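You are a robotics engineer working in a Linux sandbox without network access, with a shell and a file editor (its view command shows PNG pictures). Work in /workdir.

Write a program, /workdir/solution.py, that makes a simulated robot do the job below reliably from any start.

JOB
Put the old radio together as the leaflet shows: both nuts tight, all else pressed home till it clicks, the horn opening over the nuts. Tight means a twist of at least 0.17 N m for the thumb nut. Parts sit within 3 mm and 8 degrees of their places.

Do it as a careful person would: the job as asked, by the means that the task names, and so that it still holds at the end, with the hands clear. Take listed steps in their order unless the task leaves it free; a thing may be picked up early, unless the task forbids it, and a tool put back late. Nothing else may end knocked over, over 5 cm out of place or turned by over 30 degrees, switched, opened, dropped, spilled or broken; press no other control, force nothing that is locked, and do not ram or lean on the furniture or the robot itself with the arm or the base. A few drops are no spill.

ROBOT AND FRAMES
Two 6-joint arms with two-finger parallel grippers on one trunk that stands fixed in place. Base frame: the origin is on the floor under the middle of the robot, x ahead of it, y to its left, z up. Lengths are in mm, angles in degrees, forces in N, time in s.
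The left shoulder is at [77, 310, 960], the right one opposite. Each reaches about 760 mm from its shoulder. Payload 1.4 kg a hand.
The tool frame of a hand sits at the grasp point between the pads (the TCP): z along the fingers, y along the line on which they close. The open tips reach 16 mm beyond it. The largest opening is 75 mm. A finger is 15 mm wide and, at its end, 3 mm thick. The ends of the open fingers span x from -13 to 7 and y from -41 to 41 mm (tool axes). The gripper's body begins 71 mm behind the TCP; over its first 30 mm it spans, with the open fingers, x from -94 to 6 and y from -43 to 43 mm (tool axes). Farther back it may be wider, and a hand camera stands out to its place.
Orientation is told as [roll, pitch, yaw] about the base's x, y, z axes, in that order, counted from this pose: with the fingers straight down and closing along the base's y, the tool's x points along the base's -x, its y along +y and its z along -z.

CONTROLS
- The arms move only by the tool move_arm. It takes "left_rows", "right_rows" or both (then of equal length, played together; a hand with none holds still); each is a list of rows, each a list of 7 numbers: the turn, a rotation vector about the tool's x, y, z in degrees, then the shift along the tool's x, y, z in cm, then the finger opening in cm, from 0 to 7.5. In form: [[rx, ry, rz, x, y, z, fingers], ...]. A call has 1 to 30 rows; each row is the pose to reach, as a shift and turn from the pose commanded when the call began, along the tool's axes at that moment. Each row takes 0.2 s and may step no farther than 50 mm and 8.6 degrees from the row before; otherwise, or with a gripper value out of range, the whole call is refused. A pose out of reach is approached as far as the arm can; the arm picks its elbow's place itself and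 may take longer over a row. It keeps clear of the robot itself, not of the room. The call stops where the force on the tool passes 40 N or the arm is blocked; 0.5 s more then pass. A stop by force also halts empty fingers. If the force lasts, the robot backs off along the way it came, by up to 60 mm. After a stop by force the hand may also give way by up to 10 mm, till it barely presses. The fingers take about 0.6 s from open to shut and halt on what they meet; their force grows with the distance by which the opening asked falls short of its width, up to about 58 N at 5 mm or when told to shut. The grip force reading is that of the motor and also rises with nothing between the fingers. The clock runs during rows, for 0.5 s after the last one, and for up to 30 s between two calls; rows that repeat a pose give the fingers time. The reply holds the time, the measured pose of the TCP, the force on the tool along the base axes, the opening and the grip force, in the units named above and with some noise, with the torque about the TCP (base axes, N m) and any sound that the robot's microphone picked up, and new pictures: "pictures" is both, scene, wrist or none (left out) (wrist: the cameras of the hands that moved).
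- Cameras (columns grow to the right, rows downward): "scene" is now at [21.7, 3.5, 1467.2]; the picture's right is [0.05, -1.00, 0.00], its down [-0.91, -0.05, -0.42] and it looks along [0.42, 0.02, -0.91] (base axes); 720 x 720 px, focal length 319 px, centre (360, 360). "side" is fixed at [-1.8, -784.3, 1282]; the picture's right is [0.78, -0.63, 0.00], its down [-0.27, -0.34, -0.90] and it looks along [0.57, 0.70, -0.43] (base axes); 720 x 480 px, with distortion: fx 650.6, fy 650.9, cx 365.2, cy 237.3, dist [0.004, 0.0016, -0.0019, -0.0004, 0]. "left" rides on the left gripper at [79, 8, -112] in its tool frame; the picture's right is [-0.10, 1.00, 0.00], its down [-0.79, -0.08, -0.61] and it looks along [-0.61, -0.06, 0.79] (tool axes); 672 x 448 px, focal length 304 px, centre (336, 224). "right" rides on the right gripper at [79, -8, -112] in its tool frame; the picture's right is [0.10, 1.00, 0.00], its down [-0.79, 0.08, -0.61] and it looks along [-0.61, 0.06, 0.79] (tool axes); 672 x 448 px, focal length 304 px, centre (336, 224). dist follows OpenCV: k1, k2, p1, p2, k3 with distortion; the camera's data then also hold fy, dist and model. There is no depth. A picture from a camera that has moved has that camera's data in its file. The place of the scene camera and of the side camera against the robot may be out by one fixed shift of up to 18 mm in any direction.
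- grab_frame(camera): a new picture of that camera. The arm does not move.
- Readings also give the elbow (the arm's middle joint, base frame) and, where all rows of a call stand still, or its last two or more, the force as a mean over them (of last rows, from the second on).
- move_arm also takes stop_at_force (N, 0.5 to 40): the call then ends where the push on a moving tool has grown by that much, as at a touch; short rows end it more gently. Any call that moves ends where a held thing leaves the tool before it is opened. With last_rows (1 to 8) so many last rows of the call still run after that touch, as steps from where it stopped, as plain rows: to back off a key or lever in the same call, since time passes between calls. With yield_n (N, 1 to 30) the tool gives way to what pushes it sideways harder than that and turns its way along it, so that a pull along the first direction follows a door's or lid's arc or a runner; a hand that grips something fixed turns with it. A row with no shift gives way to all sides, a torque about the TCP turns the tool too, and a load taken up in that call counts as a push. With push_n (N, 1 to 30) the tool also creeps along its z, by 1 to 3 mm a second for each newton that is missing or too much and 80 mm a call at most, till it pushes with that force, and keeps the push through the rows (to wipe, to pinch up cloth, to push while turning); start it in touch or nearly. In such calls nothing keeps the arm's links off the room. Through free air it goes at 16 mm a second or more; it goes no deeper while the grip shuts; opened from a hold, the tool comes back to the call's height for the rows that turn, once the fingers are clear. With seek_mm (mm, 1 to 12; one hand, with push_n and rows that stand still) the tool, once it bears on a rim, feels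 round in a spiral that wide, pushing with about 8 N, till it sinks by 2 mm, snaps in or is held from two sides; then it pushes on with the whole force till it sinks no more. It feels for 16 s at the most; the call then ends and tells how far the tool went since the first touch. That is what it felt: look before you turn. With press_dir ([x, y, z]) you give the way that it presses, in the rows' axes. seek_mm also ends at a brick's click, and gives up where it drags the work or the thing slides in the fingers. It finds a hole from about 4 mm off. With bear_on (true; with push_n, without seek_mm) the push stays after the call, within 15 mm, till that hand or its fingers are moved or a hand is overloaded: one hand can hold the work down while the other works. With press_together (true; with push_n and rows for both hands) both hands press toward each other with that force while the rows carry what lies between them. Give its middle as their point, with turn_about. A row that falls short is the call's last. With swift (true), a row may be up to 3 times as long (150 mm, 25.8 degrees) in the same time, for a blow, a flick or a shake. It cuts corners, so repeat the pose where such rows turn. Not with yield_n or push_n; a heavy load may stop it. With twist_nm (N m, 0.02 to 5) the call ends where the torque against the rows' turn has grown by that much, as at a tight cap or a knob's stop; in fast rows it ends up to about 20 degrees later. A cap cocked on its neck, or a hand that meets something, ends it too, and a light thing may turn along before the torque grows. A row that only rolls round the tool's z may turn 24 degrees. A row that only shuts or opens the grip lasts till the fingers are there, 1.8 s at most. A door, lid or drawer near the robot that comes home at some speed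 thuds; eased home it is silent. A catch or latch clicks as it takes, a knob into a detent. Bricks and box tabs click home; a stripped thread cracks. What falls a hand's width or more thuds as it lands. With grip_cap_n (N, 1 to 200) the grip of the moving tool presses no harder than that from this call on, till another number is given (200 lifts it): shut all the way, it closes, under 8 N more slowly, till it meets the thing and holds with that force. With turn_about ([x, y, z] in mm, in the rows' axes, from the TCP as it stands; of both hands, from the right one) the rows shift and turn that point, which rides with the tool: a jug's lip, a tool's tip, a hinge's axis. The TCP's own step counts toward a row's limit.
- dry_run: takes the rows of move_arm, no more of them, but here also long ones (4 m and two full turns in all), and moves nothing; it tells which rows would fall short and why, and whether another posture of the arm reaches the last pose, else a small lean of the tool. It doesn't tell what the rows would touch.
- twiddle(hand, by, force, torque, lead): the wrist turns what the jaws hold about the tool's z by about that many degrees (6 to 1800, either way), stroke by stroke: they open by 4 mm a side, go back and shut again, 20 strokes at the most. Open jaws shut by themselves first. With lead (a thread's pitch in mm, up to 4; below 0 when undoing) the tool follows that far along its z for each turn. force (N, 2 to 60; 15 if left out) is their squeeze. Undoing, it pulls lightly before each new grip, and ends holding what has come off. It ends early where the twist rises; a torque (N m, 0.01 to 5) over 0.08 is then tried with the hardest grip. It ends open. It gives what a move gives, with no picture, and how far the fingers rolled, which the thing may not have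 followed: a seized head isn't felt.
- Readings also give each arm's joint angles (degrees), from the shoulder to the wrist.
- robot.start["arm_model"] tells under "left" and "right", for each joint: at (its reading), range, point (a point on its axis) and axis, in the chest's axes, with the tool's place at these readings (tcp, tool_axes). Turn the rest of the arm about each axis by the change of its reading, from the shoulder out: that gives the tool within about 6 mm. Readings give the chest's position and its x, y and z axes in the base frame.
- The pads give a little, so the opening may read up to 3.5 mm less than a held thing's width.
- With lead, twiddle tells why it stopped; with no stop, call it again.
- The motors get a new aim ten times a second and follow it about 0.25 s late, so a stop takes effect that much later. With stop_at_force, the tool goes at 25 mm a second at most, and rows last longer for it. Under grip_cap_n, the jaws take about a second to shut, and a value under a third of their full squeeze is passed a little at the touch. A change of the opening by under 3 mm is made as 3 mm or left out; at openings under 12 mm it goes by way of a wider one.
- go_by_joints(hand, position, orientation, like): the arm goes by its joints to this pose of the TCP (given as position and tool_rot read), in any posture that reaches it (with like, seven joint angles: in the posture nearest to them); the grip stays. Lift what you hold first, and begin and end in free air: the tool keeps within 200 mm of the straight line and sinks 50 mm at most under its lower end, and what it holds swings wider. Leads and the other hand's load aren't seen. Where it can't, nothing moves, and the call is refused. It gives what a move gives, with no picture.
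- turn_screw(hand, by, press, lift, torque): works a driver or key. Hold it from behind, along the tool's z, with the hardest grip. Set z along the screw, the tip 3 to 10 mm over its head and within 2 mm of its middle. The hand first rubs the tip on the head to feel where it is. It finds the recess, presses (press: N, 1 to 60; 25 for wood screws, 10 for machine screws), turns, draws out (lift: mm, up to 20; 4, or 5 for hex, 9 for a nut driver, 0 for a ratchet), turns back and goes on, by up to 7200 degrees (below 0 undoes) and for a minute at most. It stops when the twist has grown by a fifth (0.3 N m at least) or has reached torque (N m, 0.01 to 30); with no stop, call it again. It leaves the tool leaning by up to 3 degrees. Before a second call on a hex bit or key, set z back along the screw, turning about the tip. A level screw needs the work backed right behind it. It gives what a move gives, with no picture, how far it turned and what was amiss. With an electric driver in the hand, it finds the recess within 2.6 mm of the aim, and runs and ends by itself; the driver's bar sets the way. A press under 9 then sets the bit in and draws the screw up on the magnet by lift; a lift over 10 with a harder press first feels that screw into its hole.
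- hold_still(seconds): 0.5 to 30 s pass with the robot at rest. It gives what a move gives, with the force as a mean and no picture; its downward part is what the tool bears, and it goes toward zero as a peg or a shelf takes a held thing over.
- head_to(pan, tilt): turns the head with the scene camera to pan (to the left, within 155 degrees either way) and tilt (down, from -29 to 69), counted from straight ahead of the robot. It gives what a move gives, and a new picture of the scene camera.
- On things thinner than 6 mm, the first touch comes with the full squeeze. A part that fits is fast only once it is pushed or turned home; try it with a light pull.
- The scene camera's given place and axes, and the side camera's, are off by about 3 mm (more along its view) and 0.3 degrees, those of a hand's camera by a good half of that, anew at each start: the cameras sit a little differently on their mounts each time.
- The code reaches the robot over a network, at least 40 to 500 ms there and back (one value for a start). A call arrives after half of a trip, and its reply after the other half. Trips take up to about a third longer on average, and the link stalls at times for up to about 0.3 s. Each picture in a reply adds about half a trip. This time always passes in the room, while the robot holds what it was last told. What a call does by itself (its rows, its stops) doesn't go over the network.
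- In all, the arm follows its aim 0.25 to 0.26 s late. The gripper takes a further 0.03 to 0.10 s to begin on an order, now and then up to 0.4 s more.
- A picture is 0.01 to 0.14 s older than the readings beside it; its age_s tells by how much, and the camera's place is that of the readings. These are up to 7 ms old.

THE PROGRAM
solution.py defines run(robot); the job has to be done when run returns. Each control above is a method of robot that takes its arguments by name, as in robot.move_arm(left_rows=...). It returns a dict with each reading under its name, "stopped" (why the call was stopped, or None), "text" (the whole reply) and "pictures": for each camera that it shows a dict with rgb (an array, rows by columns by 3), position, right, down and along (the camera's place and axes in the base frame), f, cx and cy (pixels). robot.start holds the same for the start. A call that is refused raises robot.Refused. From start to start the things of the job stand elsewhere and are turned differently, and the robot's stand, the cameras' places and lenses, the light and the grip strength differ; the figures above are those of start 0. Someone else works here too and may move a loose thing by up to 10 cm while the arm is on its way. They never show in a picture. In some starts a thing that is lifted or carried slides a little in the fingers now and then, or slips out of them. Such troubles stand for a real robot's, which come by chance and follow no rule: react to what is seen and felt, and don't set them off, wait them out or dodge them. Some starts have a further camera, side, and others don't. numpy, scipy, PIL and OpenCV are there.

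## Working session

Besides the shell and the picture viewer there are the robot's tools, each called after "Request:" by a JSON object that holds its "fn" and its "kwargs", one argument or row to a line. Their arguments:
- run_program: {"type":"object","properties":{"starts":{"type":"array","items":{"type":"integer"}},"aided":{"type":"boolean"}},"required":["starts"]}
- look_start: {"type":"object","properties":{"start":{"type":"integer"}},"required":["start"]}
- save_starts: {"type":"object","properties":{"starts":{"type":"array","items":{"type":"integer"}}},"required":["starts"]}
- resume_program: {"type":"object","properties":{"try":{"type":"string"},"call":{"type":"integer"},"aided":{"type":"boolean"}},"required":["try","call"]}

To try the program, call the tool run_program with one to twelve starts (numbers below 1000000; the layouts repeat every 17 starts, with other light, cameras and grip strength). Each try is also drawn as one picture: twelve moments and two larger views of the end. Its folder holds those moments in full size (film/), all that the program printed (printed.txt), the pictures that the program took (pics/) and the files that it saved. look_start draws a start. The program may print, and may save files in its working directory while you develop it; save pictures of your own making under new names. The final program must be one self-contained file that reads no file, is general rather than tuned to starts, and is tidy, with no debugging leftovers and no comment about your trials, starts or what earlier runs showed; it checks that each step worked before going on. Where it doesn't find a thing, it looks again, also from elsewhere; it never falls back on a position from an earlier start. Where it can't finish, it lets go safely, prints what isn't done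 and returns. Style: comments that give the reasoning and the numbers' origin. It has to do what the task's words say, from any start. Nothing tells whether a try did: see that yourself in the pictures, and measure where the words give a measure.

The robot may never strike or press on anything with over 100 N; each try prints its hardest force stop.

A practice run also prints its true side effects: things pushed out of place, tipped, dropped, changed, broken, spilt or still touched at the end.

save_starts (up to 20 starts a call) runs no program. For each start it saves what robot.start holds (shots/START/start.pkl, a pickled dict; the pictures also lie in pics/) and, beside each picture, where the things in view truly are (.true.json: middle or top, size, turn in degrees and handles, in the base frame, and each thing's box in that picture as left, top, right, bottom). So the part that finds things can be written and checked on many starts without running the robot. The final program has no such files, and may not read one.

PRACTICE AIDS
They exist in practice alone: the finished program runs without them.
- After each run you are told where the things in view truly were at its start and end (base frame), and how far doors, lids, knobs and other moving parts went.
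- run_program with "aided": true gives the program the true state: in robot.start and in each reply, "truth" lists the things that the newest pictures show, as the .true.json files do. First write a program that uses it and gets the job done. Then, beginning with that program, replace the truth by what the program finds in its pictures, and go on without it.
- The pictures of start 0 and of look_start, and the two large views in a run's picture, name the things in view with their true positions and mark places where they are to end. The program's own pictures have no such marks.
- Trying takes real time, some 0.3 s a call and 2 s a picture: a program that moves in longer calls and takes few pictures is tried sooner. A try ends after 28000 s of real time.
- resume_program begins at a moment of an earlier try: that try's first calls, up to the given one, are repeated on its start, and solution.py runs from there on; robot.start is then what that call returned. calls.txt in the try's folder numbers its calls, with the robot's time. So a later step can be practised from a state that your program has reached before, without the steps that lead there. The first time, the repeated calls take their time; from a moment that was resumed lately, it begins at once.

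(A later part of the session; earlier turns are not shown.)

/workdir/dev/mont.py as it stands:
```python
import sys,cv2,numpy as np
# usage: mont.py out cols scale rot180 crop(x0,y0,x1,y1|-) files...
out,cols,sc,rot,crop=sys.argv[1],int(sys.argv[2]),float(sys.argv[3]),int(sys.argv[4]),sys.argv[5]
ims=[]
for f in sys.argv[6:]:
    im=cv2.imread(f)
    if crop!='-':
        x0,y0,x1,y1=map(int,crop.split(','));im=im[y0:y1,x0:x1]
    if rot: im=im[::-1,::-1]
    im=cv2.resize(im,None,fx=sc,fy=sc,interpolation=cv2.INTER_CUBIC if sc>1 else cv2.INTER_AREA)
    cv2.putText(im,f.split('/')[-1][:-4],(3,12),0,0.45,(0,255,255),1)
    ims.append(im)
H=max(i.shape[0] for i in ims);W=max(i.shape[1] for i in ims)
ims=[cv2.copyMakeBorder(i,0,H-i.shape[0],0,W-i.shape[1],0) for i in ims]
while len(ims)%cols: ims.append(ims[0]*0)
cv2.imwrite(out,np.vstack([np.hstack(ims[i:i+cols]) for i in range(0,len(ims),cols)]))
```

View /workdir/v/a.png

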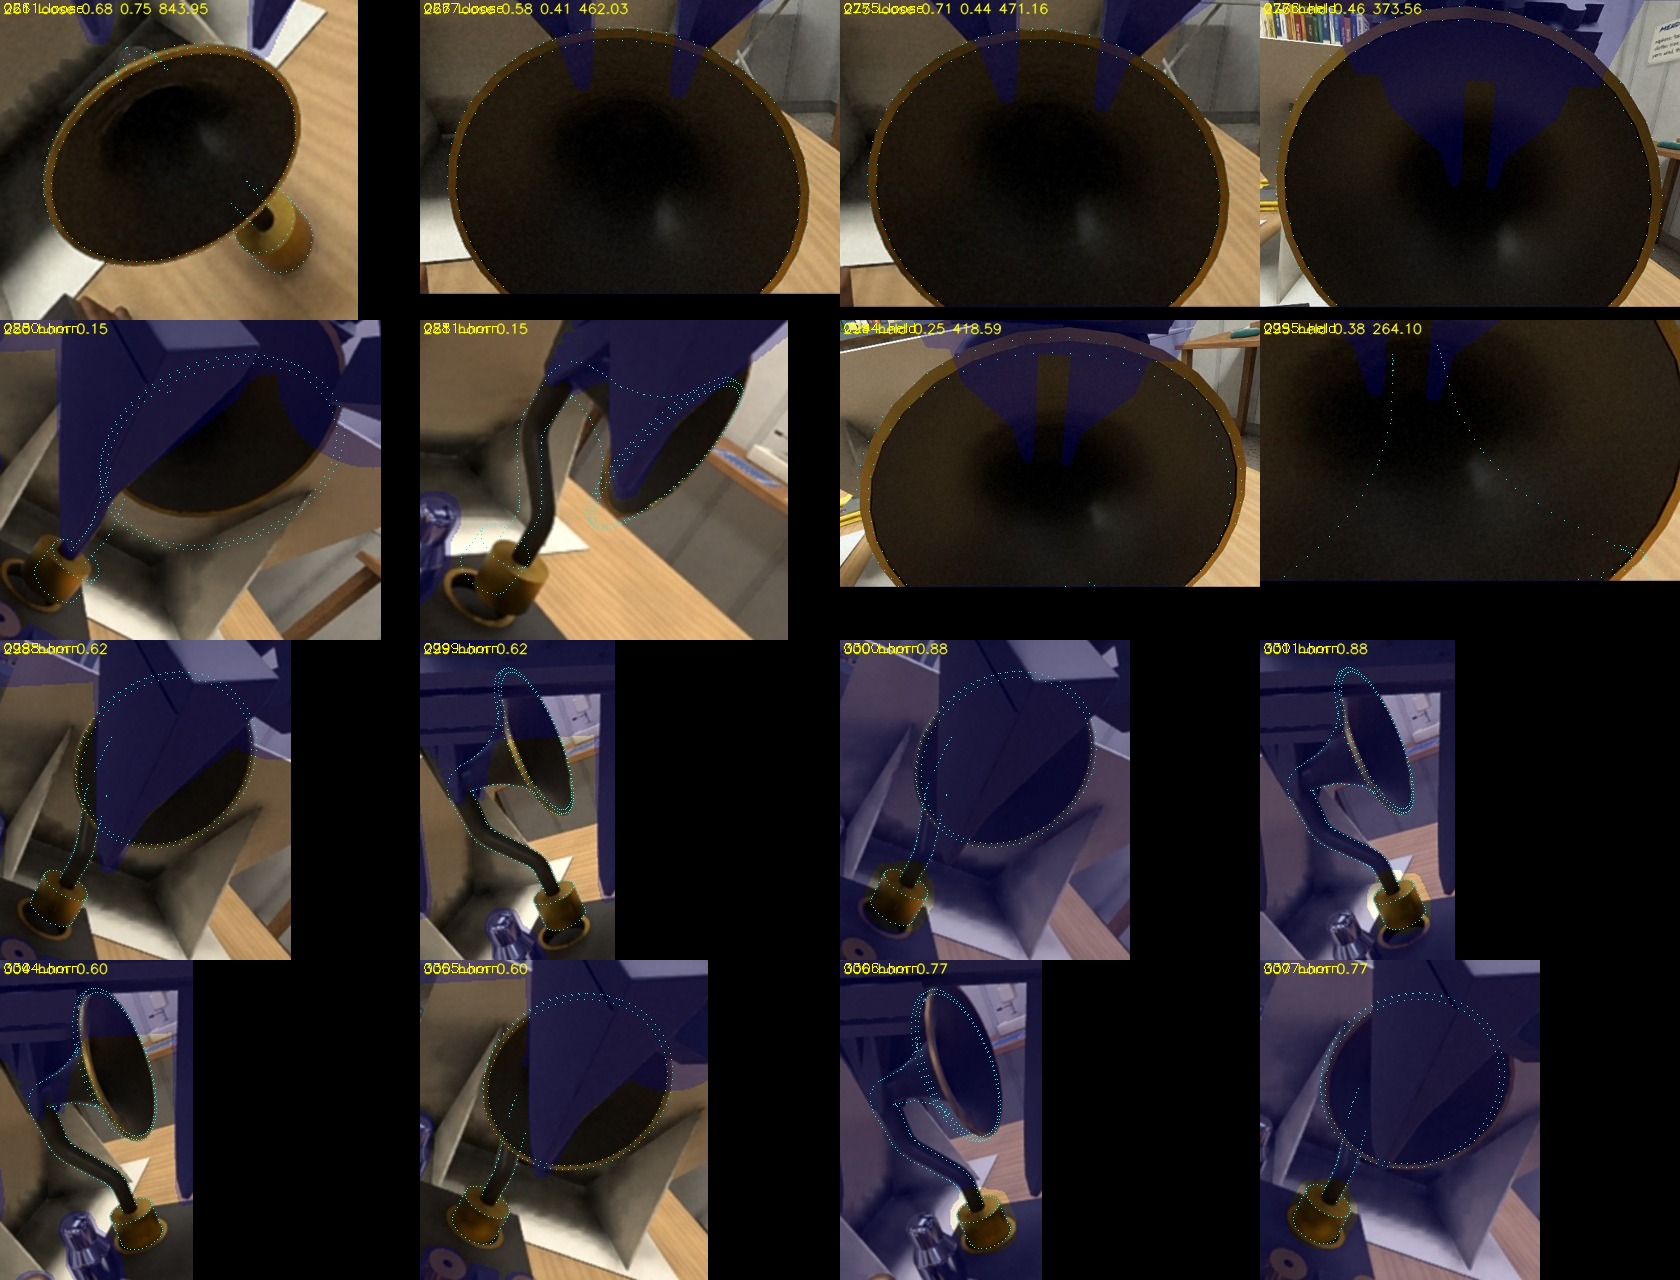

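```bash
cd /workdir && cat src/c_vision.py
```

```text
# ---------------------------------------------------------------------------------------------
# Seeing. A shape is first matched by its colours, then fitted by its edges.
# ---------------------------------------------------------------------------------------------

# log(red / green), log(green / blue) and log(brightness), each less the table's, so that a
# camera's cast and the light drop out. Mean and spread of the pixels of each material.
PALETTE = [
    (WOOD, 0.8, (0.00, 0.00, -0.02), (0.02, 0.03, 0.10)),
    (WOOD, 0.2, (0.02, 0.01, -0.40), (0.03, 0.04, 0.22)),
    (BRASS, 0.5, (0.01, 0.30, -0.28), (0.05, 0.14, 0.22)),
    (BRASS, 0.2, (0.16, 0.62, -0.78), (0.07, 0.17, 0.18)),
    (BRASS, 0.3, (-0.07, 0.18, 0.08), (0.05, 0.14, 0.20)),
    (BLACK, 0.5, (0.00, 0.00, -1.15), (0.08, 0.15, 0.38)),
    (BLACK, 0.5, (-0.14, -0.25, -0.90), (0.05, 0.08, 0.32)),
    (CHROME, 0.6, (-0.17, -0.27, -0.36), (0.04, 0.06, 0.38)),
    (CHROME, 0.4, (-0.04, -0.07, -0.55), (0.05, 0.08, 0.24)),
    (RED, 1.0, (0.55, -0.19, -0.40), (0.16, 0.08, 0.25)),
    (GREEN, 1.0, (-0.54, -0.01, -0.55), (0.13, 0.07, 0.30)),
    (BLUE, 1.0, (-0.41, -0.65, -0.45), (0.10, 0.11, 0.30)),
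    (BROWN, 0.5, (0.10, -0.08, -0.58), (0.05, 0.07, 0.18)),
    (BROWN, 0.5, (0.13, 0.16, -1.00), (0.07, 0.12, 0.30)),
    (CREAM, 0.65, (-0.13, -0.14, 0.13), (0.04, 0.05, 0.20)),
    (CREAM, 0.35, (-0.05, -0.03, -0.40), (0.03, 0.04, 0.20)),
    (WHITE, 1.0, (-0.20, -0.31, 0.30), (0.03, 0.05, 0.14)),
    (PANEL, 1.0, (-0.15, -0.29, -0.82), (0.04, 0.06, 0.34)),
    (PINE, 1.0, (-0.02, -0.01, 0.09), (0.02, 0.03, 0.06)),
]
# Glossy things partly take on the look of what they mirror: material, look, share.
GLOSS = [(BROWN, CHROME, 0.12), (BROWN, CREAM, 0.12), (BLACK, CHROME, 0.15), (RED, BROWN, 0.15),
         (CHROME, WHITE, 0.1)]


class View:
    """A picture, the pose of its camera (x right, y down, z ahead) and which pixels count."""

    def __init__(self, picture, T=None):
        if T is None:
            axes = np.array([picture[k] for k in ("right", "down", "along")]).T
            T = pose(Rotation.from_matrix(axes).as_matrix(), picture["position"])
        self.T, self.f = T, picture["f"]
        self.centre = np.array([picture["cx"], picture["cy"]]) - 0.5
        self.rgb = cv2.GaussianBlur(picture["rgb"].astype(np.float32), (0, 0), 0.6)
        self.free = np.pad(np.ones(np.array(self.rgb.shape[:2]) - 2, np.uint8), 1)
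        self.wood = self.tone = self.evidence = None
        # How sharply the picture changes along x and along y, and the product of both, against
        # the sharpest change nearby. A change of hue counts double, as shading hardly alters it.
        grey = self.rgb.mean(2, keepdims=True)
        hues = np.dstack([grey, 1.15 * (self.rgb - grey)])
        along_y, along_x = np.gradient(hues, axis=(0, 1)) / (cv2.blur(grey, (7, 7))[..., None] + 20)
        ridges = np.stack([(along_x ** 2).sum(2), (along_y ** 2).sum(2), (along_x * along_y).sum(2)])
        self.ridges = ridges / (cv2.dilate(ridges[0] + ridges[1], np.ones((5, 5))) + 0.035 ** 2)

    @property
    def eye(self):
        return self.T[:3, 3]

    def project(self, points):
        p = carry(inv(self.T), points)
        return p[..., :2] / np.maximum(p[..., 2:], 20) * self.f + self.centre, p[..., 2]

    def ray(self, pixels):
        flat = (np.asarray(pixels) - self.centre) / self.f
        return unit(np.concatenate([flat, np.ones(flat.shape[:-1] + (1,))], -1) @ self.T[:3, :3].T)

    def on_level(self, pixels, z):
        ray = self.ray(pixels)
        return self.eye + ray * (z - self.eye[2]) / np.minimum(ray[..., 2:], -1e-3)

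    def at(self, image, pixels):
        """The image's values at these pixels, zero outside of it."""
        u, v = np.round(pixels).astype(int).T
        inside = (u >= 0) & (v >= 0) & (u < image.shape[1]) & (v < image.shape[0])
        return (image[v * inside, u * inside].T * inside).T

    def hide_hull(self, points, margin):
        pixels, depth = self.project(points)
        if depth.max() > 20:
            hull = cv2.convexHull(np.round(np.clip(pixels, -5000, 5000)).astype(np.int32))
            cv2.fillConvexPoly(self.free, hull, 0)
            cv2.polylines(self.free, [hull], True, 0, 2 * margin + 1)

    def hide_balls(self, centres, radii):
        for pixel, depth, radius in zip(*self.project(centres), radii):
            if depth > 20:
                cv2.circle(self.free, tuple(map(int, pixel)), int(radius * self.f / depth) + 2, 0, -1)

    def covered(self, shape, points, margin, before=np.inf):
        """The pixels that a thing's points cover, up to the depth `before`, with a margin in mm."""
        pixels, depth = self.project(points)
        some = (depth > 20) & (depth < before) & (self.at(self.free + 1, pixels) > 0)
        covered = np.zeros_like(self.free)
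        if some.any():
            covered[tuple(np.round(pixels[some]).astype(int).T[::-1])] = 1
            scale = self.f / max(np.median(depth[some]), 60)
            size = 2 * int(round((margin + 0.5 * shape.fine) * scale)) + 1
            covered = cv2.dilate(covered, np.ones((size, size)))
        return covered > 0

    def hide(self, shape, points, margin, before=np.inf):
        self.free[self.covered(shape, points, margin, before)] = 0

    def read_colours(self, table_points, wood=None, usual=True):
        """Weighs for each pixel and material how much better it fits than the picture's mix.

        Only the `usual` pixels are asked for that mix and for the table's colour. That colour is
        read at `table_points`; where too few of them show, `wood` stands for it.
        """
        r, g, b = np.log(self.rgb + 8).transpose(2, 0, 1)
        tone = np.dstack([r - g, g - b, np.log(self.rgb.mean(2) + 8)])
        (pixels, depth), usual = self.project(table_points), self.free * usual > 0
        seen = self.at(tone, pixels[(depth > 20) & self.at(usual, pixels)])
        if len(seen) >= 60 or wood is None:
            # Shadows and most things are darker than the table.
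            wood = np.median(seen[seen[:, 2] >= np.percentile(seen[:, 2], 35)], 0)
        self.wood, self.tone = wood, tone - wood
        fits = np.zeros((PINE + 1,) + self.free.shape, np.float32)
        for colour, share, mean, spread in PALETTE:
            off = (((self.tone - np.float32(mean)) / np.float32(spread)) ** 2).sum(2)
            # Student's t with five degrees of freedom forgives glints and mixed pixels.
            fits[colour] += (1 + off / 5) ** -4 * float(share / np.prod(spread))
        for colour, look, share in GLOSS:
            fits[colour] += share * fits[look]
        fits += 0.05
        some = fits[:, ::4, ::4][:, usual[::4, ::4]]
        mix = np.maximum((some / some.sum(0)).sum(1) / (some.shape[1] + 1), 0.04)
        self.evidence = np.log(0.15 + 0.85 * fits / np.tensordot(mix / mix.sum(), fits, 1))

    def cover(self, shape, T, step):
        """The pixels, `step` apart, that the shape covers, the material at each and its point."""
        rays = unit(shape.points - carry(inv(T), self.eye))
        facing = (rays * shape.normals).sum(1)
        front, points = np.flatnonzero(facing < 0), carry(T, shape.points)
        pixels, depth = self.project(points[front])
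        order = np.argsort(depth)
        cells = np.round(pixels[order] / step).astype(int)
        first = np.unique(cells @ [1, 100000], return_index=True)[1]
        # Where chrome mirrors what lies below it, its colour tells nothing.
        mirrored = (rays - 2 * facing[:, None] * shape.normals) @ T[2, :3]
        first = first[((shape.colours != CHROME) | (mirrored > -0.04))[front[order[first]]]]
        return cells[first] * step, shape.colours[front[order[first]]], points[front[order[first]]]

    def match(self, shape, poses, reach, grain=None):
        """The best of the poses, each also slid in the picture by up to `reach` mm.

        Gives the pose, the slide in pixels, the sum of the evidence and the agreeing share.
        """
        middle = carry(poses[0], shape.middle)
        scale = self.f / max(self.project(middle)[1], 60)
        step = int(max(1, round(scale * (grain or shape.radius / 20))))
        n = int(np.ceil(reach * scale / step))
        covers = [self.cover(shape, T, step) for T in poses]
        pixels = np.vstack([c[0] for c in covers])
        size = np.array(self.free.shape[::-1])
        low = np.clip(pixels.min(0), -n * step, size) - n * step
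        high = np.clip(pixels.max(0), 0, size + n * step) + n * step
        u, v = [np.arange(a, max(b, a + 2 * n * step) + 1, step) for a, b in zip(low, high)]
        inside = np.outer((v >= 0) & (v < size[1]), (u >= 0) & (u < size[0]))
        rows, columns = np.ix_(np.clip(v, 0, size[1] - 1), np.clip(u, 0, size[0] - 1))
        evidence = self.evidence[:, rows, columns] * (self.free[rows, columns] * inside)
        windows = sliding_window_view(evidence, (2 * n + 1, 2 * n + 1), (1, 2))
        # Of equally good slides the shortest is wanted.
        slides = np.stack(np.meshgrid(*[np.arange(-n, n + 1)] * 2), -1)
        toll = 0.02 * np.linalg.norm(slides, axis=2)
        best = (poses[0], np.zeros(2), -np.inf, 0.0)
        for T, (pixels, colours, _) in zip(poses, covers):
            cells = (pixels - low) // step - n
            some = ((cells >= 0) & (cells < windows.shape[2:0:-1])).all(1)
            each = windows[colours[some], cells[some, 1], cells[some, 0]]
            sums = each.sum(0) - toll
            k = np.unravel_index(sums.argmax(), sums.shape)
            if sums[k] * step ** 2 > best[2]:
                each = each[:, k[0], k[1]]
                share = (each > 0).sum() / max((each != 0).sum(), 0.4 * len(pixels))
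                best = (T, slides[k] * step, sums[k] * step ** 2, share)
        return best

    def slid(self, shape, T, slide, how):
        """The pose moved by `slide` pixels: on its "level", "across" the view, or "swung"."""
        middle = carry(T, shape.middle)
        pixel = self.project(middle)[0]
        if how == "level":
            return shift(self.on_level(pixel + slide, middle[2]) - self.on_level(pixel, middle[2])) @ T
        swung = swing(self.ray(pixel), self.ray(pixel + slide), self.eye)
        return swung @ T if how == "swung" else shift(carry(swung, middle) - middle) @ T

    def weigh(self, shape, T, moves):
        """How well colours and edges bear out the shape after each of these small moves from T."""
        scale = self.f / max(self.project(carry(T, shape.middle))[1], 60)
        step = max(1, scale * shape.radius / 16, 1.5 * scale * shape.fine)
        _, colours, inside = self.cover(shape, T, step)
        outline, normals = shape.edges(carry(inv(T), self.eye))
        nx, ny = unit((normals @ T[:3, :3].T @ self.T[:3, :3])[:, :2]).T

        def spots(points):
            p = (inv(self.T) @ moves)[:, :3] @ np.r_[points.T, np.ones((1, len(points)))]
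            u, v = (p[:, :2] / np.maximum(p[:, 2:], 20) * self.f).transpose(1, 0, 2)
            u, v = [np.clip(a + c + 0.5, 0, size - 1).astype(int)
                    for a, c, size in zip((u, v), self.centre, self.free.shape[::-1])]
            return v, u, self.free[v, u]

        v, u, free = spots(inside)
        colour = (self.evidence[colours, v, u] * free).sum(1) * (step / scale) ** 2
        v, u, free = spots(carry(T, outline))
        xx, yy, xy = self.ridges[:, v, u]
        across = xx * nx ** 2 + yy * ny ** 2 + 2 * xy * nx * ny
        edge = (np.maximum(3 * across - 2 * (xx + yy), 0) * free).sum(1) * 2 * shape.fine
        # 25 square mm of colour or 3 mm of edge count as one piece of evidence.
        return colour / 25 + edge / 3

    def hunt(self, shape, T, frame, spread):
        """The likeliest pose near T and its score; `spread` as in fit().

        Moves are drawn at random, each lot round the best tenth of the last.
        """
        random, spread = np.random.default_rng(0), np.array(spread, float)
        sixes, now = random.normal(0, 1.3, (900, 6)), pose()
        for lot in range(7):
            moves = frame @ shift(sixes[:, 3:] * spread[3:]) @ turn(sixes[:, :3] * spread[:3]) @ inv(frame)
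            scores = self.weigh(shape, now @ T, moves @ inv(now)) - 0.5 * (sixes ** 2).sum(1)
            order = np.argsort(-scores)
            best, now = sixes[order[:30]], moves[order[0]]
            mixes = random.normal(0, 1.25 / np.sqrt(30), (270, 30))
            sixes = np.vstack([best, best[:8].mean(0) + mixes @ (best - best.mean(0))])
        return now @ T, scores.max()

    def fit(self, shape, T, frame, spread, widths, known=0):
        """Moves the pose till the shape's edges lie on the picture's.

        spread: how unsure the pose is about (degrees) and along (mm) the axes of `frame`.
        known:  the weight matrix of another picture that the pose has been fitted to already.
        widths: how far off, in pixels, an edge is sought in each round.
        Gives the pose, the share of the visible edge that was found, and the weight matrix that
        the picture lends to these six moves.
        """
        total, prior = np.zeros(6), np.diag(1 / np.array(spread, float) ** 2) + known
        for width in widths:
            points, normals = shape.edges(carry(inv(T), self.eye))
            points, normals = carry(T, points), normals @ T[:3, :3].T
            pixels, depth = self.project(points)
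            seen = (depth > 40) & (self.at(self.free, pixels) > 0)
            if seen.sum() < 12:
                return T, 0.0, np.zeros((6, 6))
            points, normals, pixels, depth = points[seen], normals[seen], pixels[seen], depth[seen]
            across = (normals @ self.T[:3, :3])[:, :2]
            steps = np.arange(-3 * width - 0.5, 3 * width + 0.6, 0.5)
            probes = pixels[:, None] + steps[:, None] * unit(across)[:, None]
            rgb = cv2.remap(self.rgb, probes.astype(np.float32), None, cv2.INTER_LINEAR,
                            borderMode=cv2.BORDER_REPLICATE)
            change = rgb[:, 2:] - rgb[:, :-2]
            grey = change.mean(2, keepdims=True)
            # A change of hue counts double, as shading and glints hardly alter it.
            sharp = grey[..., 0] ** 2 + 4 * ((change - grey) ** 2).mean(2)
            sharp /= (rgb.mean((1, 2))[:, None] + 20) ** 2
            pull = (sharp / (sharp.max(1, keepdims=True) + 0.03 ** 2)) ** 2
            pull *= np.exp(-0.5 * (steps[1:-1] / width) ** 2)
            off, found = (pull @ steps[1:-1]) / (pull.sum(1) + 1e-9), pull.max(1)
            slopes = normals * (self.f / depth / np.linalg.norm(across, axis=1))[:, None]
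            slopes = slopes @ frame[:3, :3]
            slopes = np.c_[np.radians(np.cross(carry(inv(frame), points), slopes)), slopes]
            # Errors along an edge go together, so all points count as 40 at most, each good to
            # 0.3 px in the picture and to 0.2 mm in the shape.
            weights = found * min(1, 40 / (found.sum() + 1e-9)) / (0.3 ** 2 + (0.2 * self.f / depth) ** 2)
            weight = slopes.T @ (slopes * weights[:, None])
            move = np.linalg.solve(weight + prior, slopes.T @ (weights * off) - prior @ total)
            total += move
            T = frame @ shift(move[3:]) @ turn(move[:3]) @ inv(frame) @ T
        return T, np.mean((found > 0.4) & (np.abs(off) < 0.7)), weight
```

```bash
cd /workdir && cat dev/looks.py dev/lib.py dev/x4.py; awk '$1>2900' runs/016_start0/log.txt | cut -c1-170 | head -120
```

```text
"""saved hand looks -> bench, arm, view"""
exec(open('/workdir/dev/lib.py').read())
class _R: start={h+k:v for h in('left','right') for k,v in(('_tool_rot',[0,0,0]),('_position',[300,0,1000]))}
def load_look(path,look=True):
    S=pickle.load(open(path,'rb'));b=Bench();vars(b).update(S['bench'])
    for t,(T,place) in zip(b.things,S['things']): t.T,t.place=T,place
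    a=Arm(_R,S['hand']);s=S['arms'][0];vars(a).update(s,held=None if s['held'] is None else b.things[s['held']]);a.reply=S['reply']
    p=dict(S['picture'],rgb=cv2.imdecode(S['picture']['rgb'],1)[:,:,::-1].copy());a.picture=lambda:p
    return b,a,(b.look(a) if look else View(p,a.camera(a.q))),S['truth']
import sys,glob,pickle,time,os
sys.path.insert(0,'/workdir/dev')
def TRACE(*a): pass
for _f in sorted(glob.glob('/workdir/src/[a-y]_*.py')): exec(compile(open(_f).read(),_f,'exec'))
np.set_printoptions(precision=2,suppress=True,linewidth=170)
def loadlog(d):
    L=pickle.load(open(d+'/log.pkl','rb'))
    for e in L:
        for c,p in e['pics'].items(): p['path']=d+'/'+p['file']
    return L
def withrgb(p): return dict(p,rgb=cv2.imread(p['path'])[:,:,::-1].copy())
def tile(ims,cols,out='/workdir/v/a.png'):
    H=max(i.shape[0] for i in ims);W=max(i.shape[1] for i in ims)
    ims=[cv2.copyMakeBorder(np.ascontiguousarray(i),0,H-i.shape[0],0,W-i.shape[1],0) for i in ims]
    while len(ims)%cols: ims.append(ims[0]*0)
    cv2.imwrite(out,np.vstack([np.hstack(ims[i:i+cols]) for i in range(0,len(ims),cols)])[:,:,::-1])
def overlay(view,items,pad=12,size=(400,300),flip=False,rgb=None):
    im=np.clip(view.rgb,0,255).astype(np.uint8) if rgb is None else rgb
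    im=im.copy();im[view.free==0]=im[view.free==0]*.75+(0,0,30)
    U=[view.project(carry(T,s.edges(carry(inv(T),view.eye))[0]))[0] for s,T in items];uv=np.vstack(U)
    lo=np.clip(uv.min(0)-pad,0,np.array(im.shape[1::-1])-20).astype(int);hi=np.maximum(uv.max(0)+pad,lo+20).astype(int);im=im[lo[1]:hi[1],lo[0]:hi[0]]
    k=min(size[0]/im.shape[1],size[1]/im.shape[0]);im=cv2.resize(im,None,fx=k,fy=k,interpolation=cv2.INTER_CUBIC)
    for a in np.round((uv-lo+.5)*k-.5).astype(int):
        if 0<=a[0]<im.shape[1] and 0<=a[1]<im.shape[0]: im[a[1]:a[1]+1+(k>3),a[0]:a[0]+1+(k>3)]=(0,255,255)
    return im[::-1,::-1] if flip else im
def scenes():
    for d in sorted(glob.glob('/workdir/runs/00[467]_*')):
        L=loadlog(d)
        if len(L)>3: yield d,withrgb(L[3]['pics']['scene']),L[0]['truth']
KINDS=PARTS+[HOLDER]
def truth_poses(truth):
    """cabinet pose and the part poses (in the order of KINDS) from a full truth list"""
    c=truth[0];cab=shift(np.array(c['centre'])+[0,0,25])@turn(Z,c['yaw']+90);out=[]
    assert len(truth)==14
    for k,t in zip(KINDS,truth[1:]):
        n=t['name'];y=t['yaw'];tilt=t['tilt']
        R={'brass link':turn(Z,y),'radio valve':turn(Z,y+90)@turn(X,-tilt),'tuning coil':turn(Z,y)@turn(Y,tilt),'speaker horn':turn(Z,y-90)@turn(Y,tilt),'coil holder':turn(Z,y+90)}.get(n,pose())
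        out.append(shift(t['centre'])@R@shift(-k.shape.middle))
    return cab,out


def run(robot):
    w = Worker(Spy(robot))
    start = int(os.getcwd().split("start")[-1])
    load_state(w, "/workdir/runs/012_start%d/state_ready.pkl" % start)
    keep_state(w, "ready")
    b = w.bench
    thing = b.things[11]
    centre = carry(thing.T, thing.kind.shape.middle)
    arm = w.arms[int(centre[1] < 0)]
    yaw, tilt, lean, far = w.planner.random.uniform((-180, -80, -50, 190), (180, 50, 50, 270), (20000, 4)).T
    tools = turn(Z, yaw) @ turn(Y, tilt) @ turn(X, lean) @ FINGERS_DOWN
    sight = carry(tools, carry(turn(Y, -25), Z))
    sight = carry(tools, unit(arm.mount[:3, 2] - 0.2 * arm.mount[:3, 1]))
    tools[:, :3, 3] = centre - sight * far[:, None] - carry(tools, arm.mount[:3, 3])
    q = arm.joints(tools)
    ok = arm.slack(q) > 5
    q, sight = q[ok], sight[ok]
    centres, radii = arm.balls(q, 75)
    ok = b.clearance(centres, radii) > 22
    q, sight = q[ok], sight[ok]
    near = np.full(len(q), 180.0)
    for k in range(12):
        i = np.argmax(near - np.abs(q - arm.q).max(1) / 20)
        near = np.minimum(near, angle(sight, sight[i]))
        try:
            w.go(arm, q[i])
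        except Setback as e:
            say(e)
            continue
        say(sight[i])
        b.look(arm)
    w.park(arm)
2900.8    look 1110
2900.8    socket #275 0.90 [590.7 -39.4 812.4] z [0.01, 0.0, 1.0]
2900.9    seated #276 0.81 [549.9  50.8 797.7] z [0.0, 0.01, 1.0]
2900.9 FITTED blue coil rel [-2.2 -0.5 -3.8] [-0.8  0.6 -0. ] truth [([543.0, 52.0, 831.0], 90.0, 0)]
2900.9 STATE done10 call 1110
2900.9 RESULT 10 True
2900.9 STEP 11 horn
2907.8 survey #277 cabinet [591.2 -40.9 812.8] [ 0.  -0.  -0.1] []
2911.9    look 1115
2912.0    loose #278 0.70 0.79 852.12 [ 599.2 -301.2  793.7] z [0.23, -0.97, 0.01]
2912.2    loose #279 0.70 0.79 851.05 [ 599.2 -301.2  793.6] z [0.23, -0.97, 0.01]
2912.4    loose #280 0.18 0.46 -50.13 [ 627.5 -411.2  748.6] z [-0.01, 0.01, 1.0]
2912.5    loose #281 0.20 0.57 205.82 [ 599.4 -297.3  767. ] z [0.3, -0.95, 0.08]
2912.7    loose #282 0.19 0.57 198.14 [ 606.9 -295.5  768. ] z [0.09, -0.99, 0.06]
2912.8    loose #283 0.44 0.86 856.63 [ 602.8 -298.   773.1] z [0.18, -0.98, 0.08]
2920.5 PLAN horn R grip 377 at [-19.7  -0.   77.7] z [0.87, 0.0, 0.5] cost 27.3 take 1.5 put 1.7 spare
2925.2    look 1117
2925.5    loose #284 0.91 0.82 842.77 [ 600.  -301.1  795.2] z [0.23, -0.97, 0.0]
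2925.5   take horn [ 0.7 -1.1 -0.8] [-0.6 -0.3 -0.4]
2926.5   at grip horn [ 1.  -2.  -1.4] [0.3 0.2 0. ]
2927.4   at grip horn [-0.7 -0.2  1. ] [-0.  -0.2 -0.1]
2928.2   gripped right gap 15.9 horn 15.80
2930.4    look 1122
2930.5    held #285 0.93 648.08 [ 599.4 -299.8  827.3] z [0.23, -0.97, 0.01]
2933.5    look 1124
2933.6    held #286 0.92 670.66 [ 507.1 -256.4  825.9] z [-0.17, -0.98, -0.01]
2935.5   laid right gap 15.9 [ 8.6 -5.3 -4.5] [-0.4 -0.4 -0.2] [ 0.   0.4  0.4 -0.4  0.2 -0.4]
2939.1    look 1129
2939.3    loose #287 0.42 0.89 625.86 [ 508.3 -259.5  792.6] z [-0.15, -0.99, 0.01]
2939.5    loose #288 0.41 0.89 635.41 [ 508.1 -259.7  793.8] z [-0.15, -0.99, 0.0]
2939.7    loose #289 0.07 0.60 12.34 [ 483.5 -388.2  748.5] z [0.01, 0.0, 1.0]
2939.8    loose #290 0.17 0.62 215.50 [ 503.2 -251.5  767.6] z [-0.05, -1.0, 0.08]
2940.0    loose #291 0.17 0.59 164.18 [ 511.9 -254.9  768.4] z [-0.24, -0.97, 0.07]
2940.2    loose #292 0.59 0.84 725.78 [ 512.1 -254.1  766. ] z [-0.23, -0.94, 0.23]
2948.7 PLAN horn R grip 370 at [-17.2  -0.   79.8] z [0.77, 0.0, -0.64] cost 18.4 take 1.2 put 1.1 spare
2955.4    look 1131
2955.6    loose #293 0.37 0.62 298.92 [ 510.5 -248.6  792.2] z [-0.18, -0.98, 0.02]
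2955.6   SETBACK it is not where it was
2964.3 survey #294 cabinet [591.2 -40.9 812.8] [ 0.  -0.  -0.1] []
2968.8    look 1136
2969.0    loose #295 0.41 0.90 706.83 [ 508.1 -257.   791.4] z [-0.15, -0.99, 0.03]
2969.2    loose #296 0.39 0.90 682.83 [ 508.7 -256.9  791.8] z [-0.16, -0.99, 0.02]
2969.3    loose #297 0.18 0.60 33.65 [ 487.9 -384.1  748.6] z [0.01, -0.0, 1.0]
2969.5    loose #298 0.11 0.62 182.61 [ 502.5 -252.8  769.5] z [-0.05, -1.0, 0.06]
2969.6    loose #299 0.17 0.59 169.71 [ 513.6 -250.1  768.2] z [-0.25, -0.97, 0.07]
2969.8    loose #300 0.53 0.86 771.61 [ 511.5 -254.   788.2] z [-0.24, -0.96, 0.11]
2977.4 PLAN horn R grip 370 at [-17.2  -0.   79.8] z [0.77, 0.0, -0.64] cost 19.8 take 2.7 put 1.1 spare
2982.9    look 1138
2983.2    loose #301 0.36 0.58 309.81 [ 515.  -247.4  790.1] z [-0.2, -0.98, 0.03]
2983.2   SETBACK it is not where it was
2991.2 survey #302 cabinet [591.2 -40.9 812.8] [ 0.  -0.  -0.1] []
2995.1    look 1143
2995.4    loose #303 0.40 0.87 846.71 [ 508.2 -256.1  790.7] z [-0.16, -0.99, 0.03]
2995.6    loose #304 0.35 0.87 863.53 [ 508.3 -256.8  791.8] z [-0.16, -0.99, 0.02]
2995.7    loose #305 0.05 0.62 180.04 [ 490.  -365.3  748.8] z [-0.02, -0.0, 1.0]
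2995.9    loose #306 0.18 0.60 357.28 [ 509.7 -250.8  770.2] z [-0.18, -0.98, 0.05]
2996.1    loose #307 0.17 0.61 358.20 [ 510.6 -251.7  768.9] z [-0.23, -0.97, 0.06]
2996.2    loose #308 0.66 0.88 947.11 [ 510.  -247.1  758.4] z [-0.16, -0.95, 0.25]
3004.1 PLAN horn R grip 20 at [-41.    0.  117.7] z [0.77, -0.0, -0.64] cost 20.3 take 1.9 put 1.7 spare
3009.3    look 1145
3009.5    loose #309 0.41 0.86 625.77 [ 506.9 -256.3  784.4] z [-0.17, -0.98, 0.05]
3009.5   take horn [-1.7 -2.1  3.3] [ 0.  -1.3  0.7]
3010.8   at grip horn [ 1.1  0.5 -1.2] [-0.1 -0.1  0.4]
3011.8   at grip horn [-0.2  0.6 -1.5] [-0.  -0.1  0. ]
3012.7   gripped right gap 21.3 horn 19.30
3015.0    look 1150
3015.1    held #310 0.39 468.04 [ 509.6 -258.4  817.4] z [-0.18, -0.98, 0.06]
3015.3    held #311 0.85 592.38 [ 512.4 -251.1  798.4] z [-0.19, -0.95, 0.25]
3015.3   slid [ 19.3   1.2 -10.3] [  0.6 -11.   -0.2]
3021.2    look 1152
3021.3    held #312 0.87 343.05 [ 539.3 -381.6  774.3] z [-0.11, -0.18, 0.98]
3023.8   laid right gap 21.1 [16.2  3.2 -4.1] [ 0.3 -0.9  0. ] [ 0.2  0.1  0.4 -0.1 -0.8  0.3]
3027.6    look 1157
3027.9    loose #313 0.77 0.72 683.20 [ 535.6 -401.7  746.7] z [-0.0, 0.0, 1.0]
3035.3 PLAN horn R grip 245 at [-16.4   1.2 150.3] z [-0.34, -0.91, -0.24] cost 10.5 take 5.8 put 4.7 final
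3042.4    look 1160
3042.6    loose #314 0.63 0.66 817.86 [ 534.9 -404.2  747.9] z [-0.0, -0.0, 1.0]
3042.6   take horn [-3.1  1.3  1.7] [0.1 0.4 0.2]
3043.9   at grip horn [-1.  -2.1 -0.4] [-0.1 -0.1 -0.4]
3044.6   gripped right gap 28.3 horn 26.00
3046.9    look 1164
3047.0    held #315 0.16 448.93 [ 531.5 -403.   779.1] z [0.01, 0.0, 1.0]
3047.2    held #316 0.49 828.72 [ 527.4 -408.9  778.8] z [0.04, 0.02, 1.0]
3047.2   slid [-6.9  1.4 -0.1] [0.8 1.5 0.5]
3050.9   posts 151 7.14 [[-145.9  232.4  170.3]
 [-288.1    0.7  199.6]] [1. 1.]
3056.4    look 1167
3056.5    socket #317 0.97 [591.6 -43.  813.4] z [-0.0, 0.0, 1.0]
3060.8    look 1169
3060.9    socket #318 0.98 [591.4 -42.  815.4] z [-0.0, 0.0, 1.0]
3061.1    horn #319 0.72 [ 644.9 -171.3  833.9] z [-0.03, 0.03, 1.0]
3061.2    horn #320 0.72 [ 644.9 -171.3  833.9] z [-0.03, 0.03, 1.0]
3061.2    horn #321 0.82 [ 644.7 -171.1  834. ] z [-0.03, 0.03, 1.0]
3061.2    horn #322 0.82 [ 644.7 -171.1  834. ] z [-0.03, 0.03, 1.0]
3061.2   line up right gap 28.2 [-13.8   8.1  18.2] [ 1.9  1.5 -2.7] [0. 0. 0.] [0. 0. 0.]
3065.7    look 1171
3065.7    socket #323 0.96 [591.6 -41.9 815.3] z [0.0, -0.0, 1.0]
3069.7    look 1173
3069.8    socket #324 0.98 [592.9 -41.8 813.6] z [0.0, 0.0, 1.0]
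3070.1    horn #325 0.19 [ 631.1 -164.   813.8] z [0.0, 0.01, 1.0]
3070.1    horn #326 0.19 [ 631.1 -164.   813.8] z [0.0, 0.01, 1.0]
3070.1    horn #327 0.15 [ 624.7 -162.1  817.7] z [-0.01, -0.01, 1.01]
3070.1    horn #328 0.15 [ 624.7 -162.1  817.7] z [-0.01, -0.01, 1.01]
3070.1   line up right gap 28.2 [ 6.2 -0.9  1.9] [ 0.3 -0.1  1.7] [0. 0. 0.] [0. 0. 0.]
3070.8   SETBACK a move was refused (row 1 steps farther than a row can; nothing moved)
3080.0    look 1177
3080.2    held #329 0.48 792.90 [ 522.2 -404.9  778. ] z [0.07, -0.01, 1.0]
3080.3    held #330 0.49 818.97 [ 522.7 -406.6  778. ] z [0.06, 0.0, 1.0]
3082.5   laid right gap 28.1 [3.5 0.5 0.6] [ 0.1 -0.1  0. ] [ 0.   0.6  0.4 -1.  -0.3  0.1]
3093.6 survey #331 cabinet [591.2 -40.9 812.8] [ 0.  -0.  -0.1] ['horn']
3097.8    look 1184
3098.1    loose #332 0.10 0.00 -373.88 [ 583.4 -407.1  747.9] z [-0.02, 0.02, 1.0]
3098.2    loose #333 0.06 0.01 -657.58 [ 550.3 -417.   793.9] z [0.97, 0.24, -0.0]
3098.4    loose #334 0.18 0.00 -166.46 [ 660.6 -389.3  748.8] z [-0.01, 0.0, 1.0]
3098.6    loose #335 0.12 0.01 -624.46 [ 553.5 -430.   769.1] z [0.92, 0.39, 0.06]
3098.7    loose #336 0.05 0.01 -641.29 [ 545.7 -368.8  767.8] z [0.97, -0.21, 0.09]
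3098.8    loose #337 0.29 0.00 -88.95 [ 680.5 -386.1  772.4] z [-0.18, -0.03, 0.98]
3105.9 survey #338 cabinet [591.2 -40.9 812.8] [ 0.  -0.  -0.1] ['horn']
3111.4    look 1188
3119.4    look 1191
```

```bash
cd /workdir && awk '$1>700 && $1<760' runs/016_start3/log.txt | cut -c1-170; grep -A22 "^=== 199 " runs/016_start3/replies.txt | cut -c1-250; python - <<'E'
import pickle,glob
for x in sorted(glob.glob('/workdir/runs/016_start3/looks/*.pkl')):
    if 190<int(x[-8:-4])<215 or int(x[-8:-4])<30:
        d=pickle.load(open(x,'rb'))
        print(x[-8:],[(t['centre'],t['yaw'],t['tilt']) for t in d['truth'] if 'horn' in t['name']], d['things'][11][0][:3,3] if d['things'][11][0] is not None else None)
E
```

```text
 702.7   nut turned 2209 tight 2 [([493.0, -108.0, 819.0], 41.0, 0)]
 702.7 RESULT 1 True
 702.7 STEP 2 thumb nut
 712.7 survey #50 cabinet [527.9 -18.7 808.6] [ 0.  -0.  -0.5] []
 719.1    look 194
 719.3    loose #51 0.88 0.01 -16.97 [ 438.5 -353.7  745.1] z [-0.0, -0.01, 1.0]
 719.6 PLAN thumb nut R grip 18 at [ 1. -0. 21.] z [0.0, -0.0, -1.0] cost 9.1 take 4.3 put 4.8 final
 729.9    look 197
 730.0    loose #52 0.97 0.97 93.92 [ 439.1 -353.3  743.7] z [0.0, -0.01, 1.0]
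 730.0   take thumb nut [-0.1 -0.8  1.4] [-0.3 -0.2  0.9]
 733.1   at grip thumb nut [-18.6  35.4  16.3] [-8.  -4.5 -1.4]
 734.9   call 199 STOPPED stopped in row 5 (right hand): the arm was blocked (forearm on something outside); the commanded pose is now the measured one
 734.9   at grip thumb nut [-22.7  41.6  16.8] [-9.3 -5.4 -1.1]
 734.9   SETBACK the fingers met something
 748.0 survey #53 cabinet [527.9 -18.7 808.6] [ 0.  -0.  -0.5] []
 755.1    look 204
 755.3    loose #54 0.83 0.00 -18.84 [ 438.4 -354.3  744.4] z [0.0, -0.01, 1.0]
 755.5 PLAN thumb nut R grip 16 at [-2.1  0.  20.8] z [0.34, -0.0, -0.94] cost 5.9 take 2.0 put 3.3 final
 759.3    look 206
 759.5    loose #55 0.99 0.95 91.30 [ 440.1 -354.4  743.5] z [0.0, -0.0, 1.0]
 759.5   take thumb nut [-0.2  1.5  1.1] [ 0.2 -0.3  0.2]
=== 199 move_arm {'right_rows': 8}
t: 471.6
left_position: [208.4, 514.5, 1039.2]
left_tool_rot: [0.0, -10.0, 55.0]
left_ft_force: [0.1, 0.5, -0.3]
left_wrist_torque: [0.0, -0.03, 0.0]
left_finger_gap: 74.9
left_grasp_force: 0.1
left_joint angles: [-55.3, -0.6, 0.0, 90.7, 79.9, 90.0, -0.3]
left_elbow: [70.0, 314.2, 1224.0]
right_position: [496.1, -358.0, 790.4]
right_tool_rot: [-9.9, 6.8, 110.9]
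right_ft_force: [-0.2, -0.3, 2.3]
right_wrist_torque: [-0.06, -0.08, -0.03]
right_finger_gap: 39.2
right_grasp_force: 0.0
right_joint angles: [-1.4, 35.4, 0.0, 106.3, 26.6, 92.5, -113.1]
right_elbow: [233.1, -304.0, 1174.8]
right joints allow a turn about the tool's z of: [240.0, 0.0]
the right forearm leant on something, up to 40 N
chest position: [0.2, -0.0, 960.0]
chest axes: [[1.0, 0.0, 0.0], [0.0, 1.0, 0.0], [0.0, 0.0, 1.0]]
head pan, tilt: [0.1, 56.1]
0005.pkl [([555.0, -338.0, 841.0], -97.0, 0)] [ 544.94806962 -337.86423158  744.55922057]
0007.pkl [([555.0, -338.0, 841.0], -97.0, 0)] [ 544.94806962 -337.86423158  744.55922057]
0009.pkl [([555.0, -338.0, 841.0], -97.0, 0)] [ 544.94806962 -337.86423158  744.55922057]
0011.pkl [([555.0, -338.0, 841.0], -97.0, 0)] [ 544.94806962 -337.86423158  744.55922057]
0013.pkl [([555.0, -338.0, 841.0], -97.0, 0)] [ 544.94806962 -337.86423158  744.55922057]
0015.pkl [([555.0, -338.0, 841.0], -97.0, 0)] [ 544.94806962 -337.86423158  744.55922057]
0017.pkl [([555.0, -338.0, 841.0], -97.0, 0)] [ 544.94806962 -337.86423158  744.55922057]
0020.pkl [([555.0, -338.0, 841.0], -97.0, 0)] [ 544.94806962 -337.86423158  744.55922057]
0022.pkl [([555.0, -338.0, 841.0], -97.0, 0)] [ 544.94806962 -337.86423158  744.55922057]
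0024.pkl [([555.0, -338.0, 841.0], -97.0, 0)] [ 544.94806962 -337.86423158  744.55922057]
0026.pkl [([555.0, -338.0, 841.0], -97.0, 0)] [ 544.94806962 -337.86423158  744.55922057]
0028.pkl [([555.0, -338.0, 841.0], -97.0, 0)] [ 544.94806962 -337.86423158  744.55922057]
0194.pkl [([555.0, -338.0, 841.0], -97.0, 0)] [ 544.94806962 -337.86423158  744.55922057]
0197.pkl [([555.0, -338.0, 841.0], -97.0, 0)] [ 544.94806962 -337.86423158  744.55922057]
0204.pkl [([685.0, -244.0, 767.0], -88.0, 84)] [ 561.80399378 -254.98305204  789.85795942]
0206.pkl [([685.0, -244.0, 767.0], -88.0, 84)] [ 561.80399378 -254.98305204  789.85795942]
0210.pkl [([685.0, -244.0, 767.0], -88.0, 84)] [ 561.80399378 -254.98305204  789.85795942]
0212.pkl [([685.0, -244.0, 767.0], -88.0, 84)] [ 561.80399378 -254.98305204  789.85795942]
0214.pkl [([685.0, -244.0, 767.0], -88.0, 84)] [ 561.80399378 -254.98305204  789.85795942]
```

```bash
cd /workdir && grep -E "^===|right_position|right_tool_rot|right_joint|leant|right_elbow|right_ft" runs/016_start3/replies.txt | awk '/^=== 19[4-9] |^=== 20[01] /{p=1} /^=== 202 /{p=0} p' | cut -c1-200; grep -c "leant" runs/016_start*/replies.txt; grep -h "leant" runs/01[2-6]_start*/replies.txt | sort | uniq -c; ls runs/016_start3/film | head -20; ls runs/016_start3/pics | tail -5
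```

```text
=== 194 grab_frame {'camera': 'right'}
=== 195 move_arm {'right_rows': 30}
right_position: [405.6, -355.8, 805.5]
right_tool_rot: [4.4, -3.9, 88.1]
right_ft_force: [-2.0, -1.1, -0.9]
right_joint angles: [-3.8, 30.9, 0.0, 106.3, 47.4, 86.3, -92.2]
right_elbow: [214.8, -310.0, 1187.0]
=== 196 move_arm {'right_rows': 6}
right_position: [454.8, -352.2, 821.6]
right_tool_rot: [-1.2, 1.6, 113.5]
right_ft_force: [-0.3, -0.2, -0.9]
right_joint angles: [-1.4, 30.2, 0.0, 104.0, 44.0, 90.9, -114.9]
right_elbow: [213.0, -303.7, 1187.8]
=== 197 grab_frame {'camera': 'right'}
=== 198 move_arm {'right_rows': 8}
right_position: [489.8, -356.5, 787.3]
right_tool_rot: [-8.6, 5.8, 110.8]
right_ft_force: [-11.1, 0.4, 25.0]
right_joint angles: [-1.3, 35.5, 0.0, 106.3, 28.0, 92.0, -112.7]
right_elbow: [233.1, -304.0, 1174.8]
the right forearm leant on something, up to 31 N
=== 199 move_arm {'right_rows': 8}
right_position: [496.1, -358.0, 790.4]
right_tool_rot: [-9.9, 6.8, 110.9]
right_ft_force: [-0.2, -0.3, 2.3]
right_joint angles: [-1.4, 35.4, 0.0, 106.3, 26.6, 92.5, -113.1]
right_elbow: [233.1, -304.0, 1174.8]
the right forearm leant on something, up to 40 N
=== 200 move_arm {'right_rows': 6}
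right_position: [479.8, -354.7, 843.3]
right_tool_rot: [-8.4, 6.1, 111.4]
right_ft_force: [4.8, -0.4, -1.4]
right_joint angles: [-1.0, 27.1, 0.0, 105.1, 37.7, 92.4, -113.1]
right_elbow: [200.0, -302.1, 1195.0]
=== 201 move_arm {'right_rows': 27}
right_position: [212.1, -518.0, 1036.8]
right_tool_rot: [0.2, -9.8, -55.0]
right_ft_force: [0.3, -0.8, -1.6]
right_joint angles: [-55.2, 0.5, 0.0, 90.2, 79.5, 89.8, -0.2]
right_elbow: [73.2, -318.0, 1224.0]
runs/016_start0/replies.txt:0
runs/016_start3/replies.txt:2
runs/016_start5/replies.txt:0
runs/016_start8/replies.txt:0
      1 the right forearm leant on something, up to 31 N
      1 the right forearm leant on something, up to 40 N
00_0s.png
01_66s.png
02_125s.png
03_270s.png
04_434s.png
05_624s.png
06_817s.png
07_940s.png
08_1065s.png
09_1398s.png
10_1501s.png
11_1522s.png
735_right.png
737_scene.json
737_scene.png
738_scene.json
738_scene.png
```

```bash
cd /workdir && O=runs/016_start0/o && python dev/mont.py v/a.png 4 1 0 - $O/0284* $O/0286* $O/0287* $O/0293* $O/0308* $O/0309* $O/0311* $O/0312* $O/0313* $O/0314* $O/0316* $O/0319* $O/0320* $O/0325* $O/0326* $O/0329*
```

```text
(no output)
```

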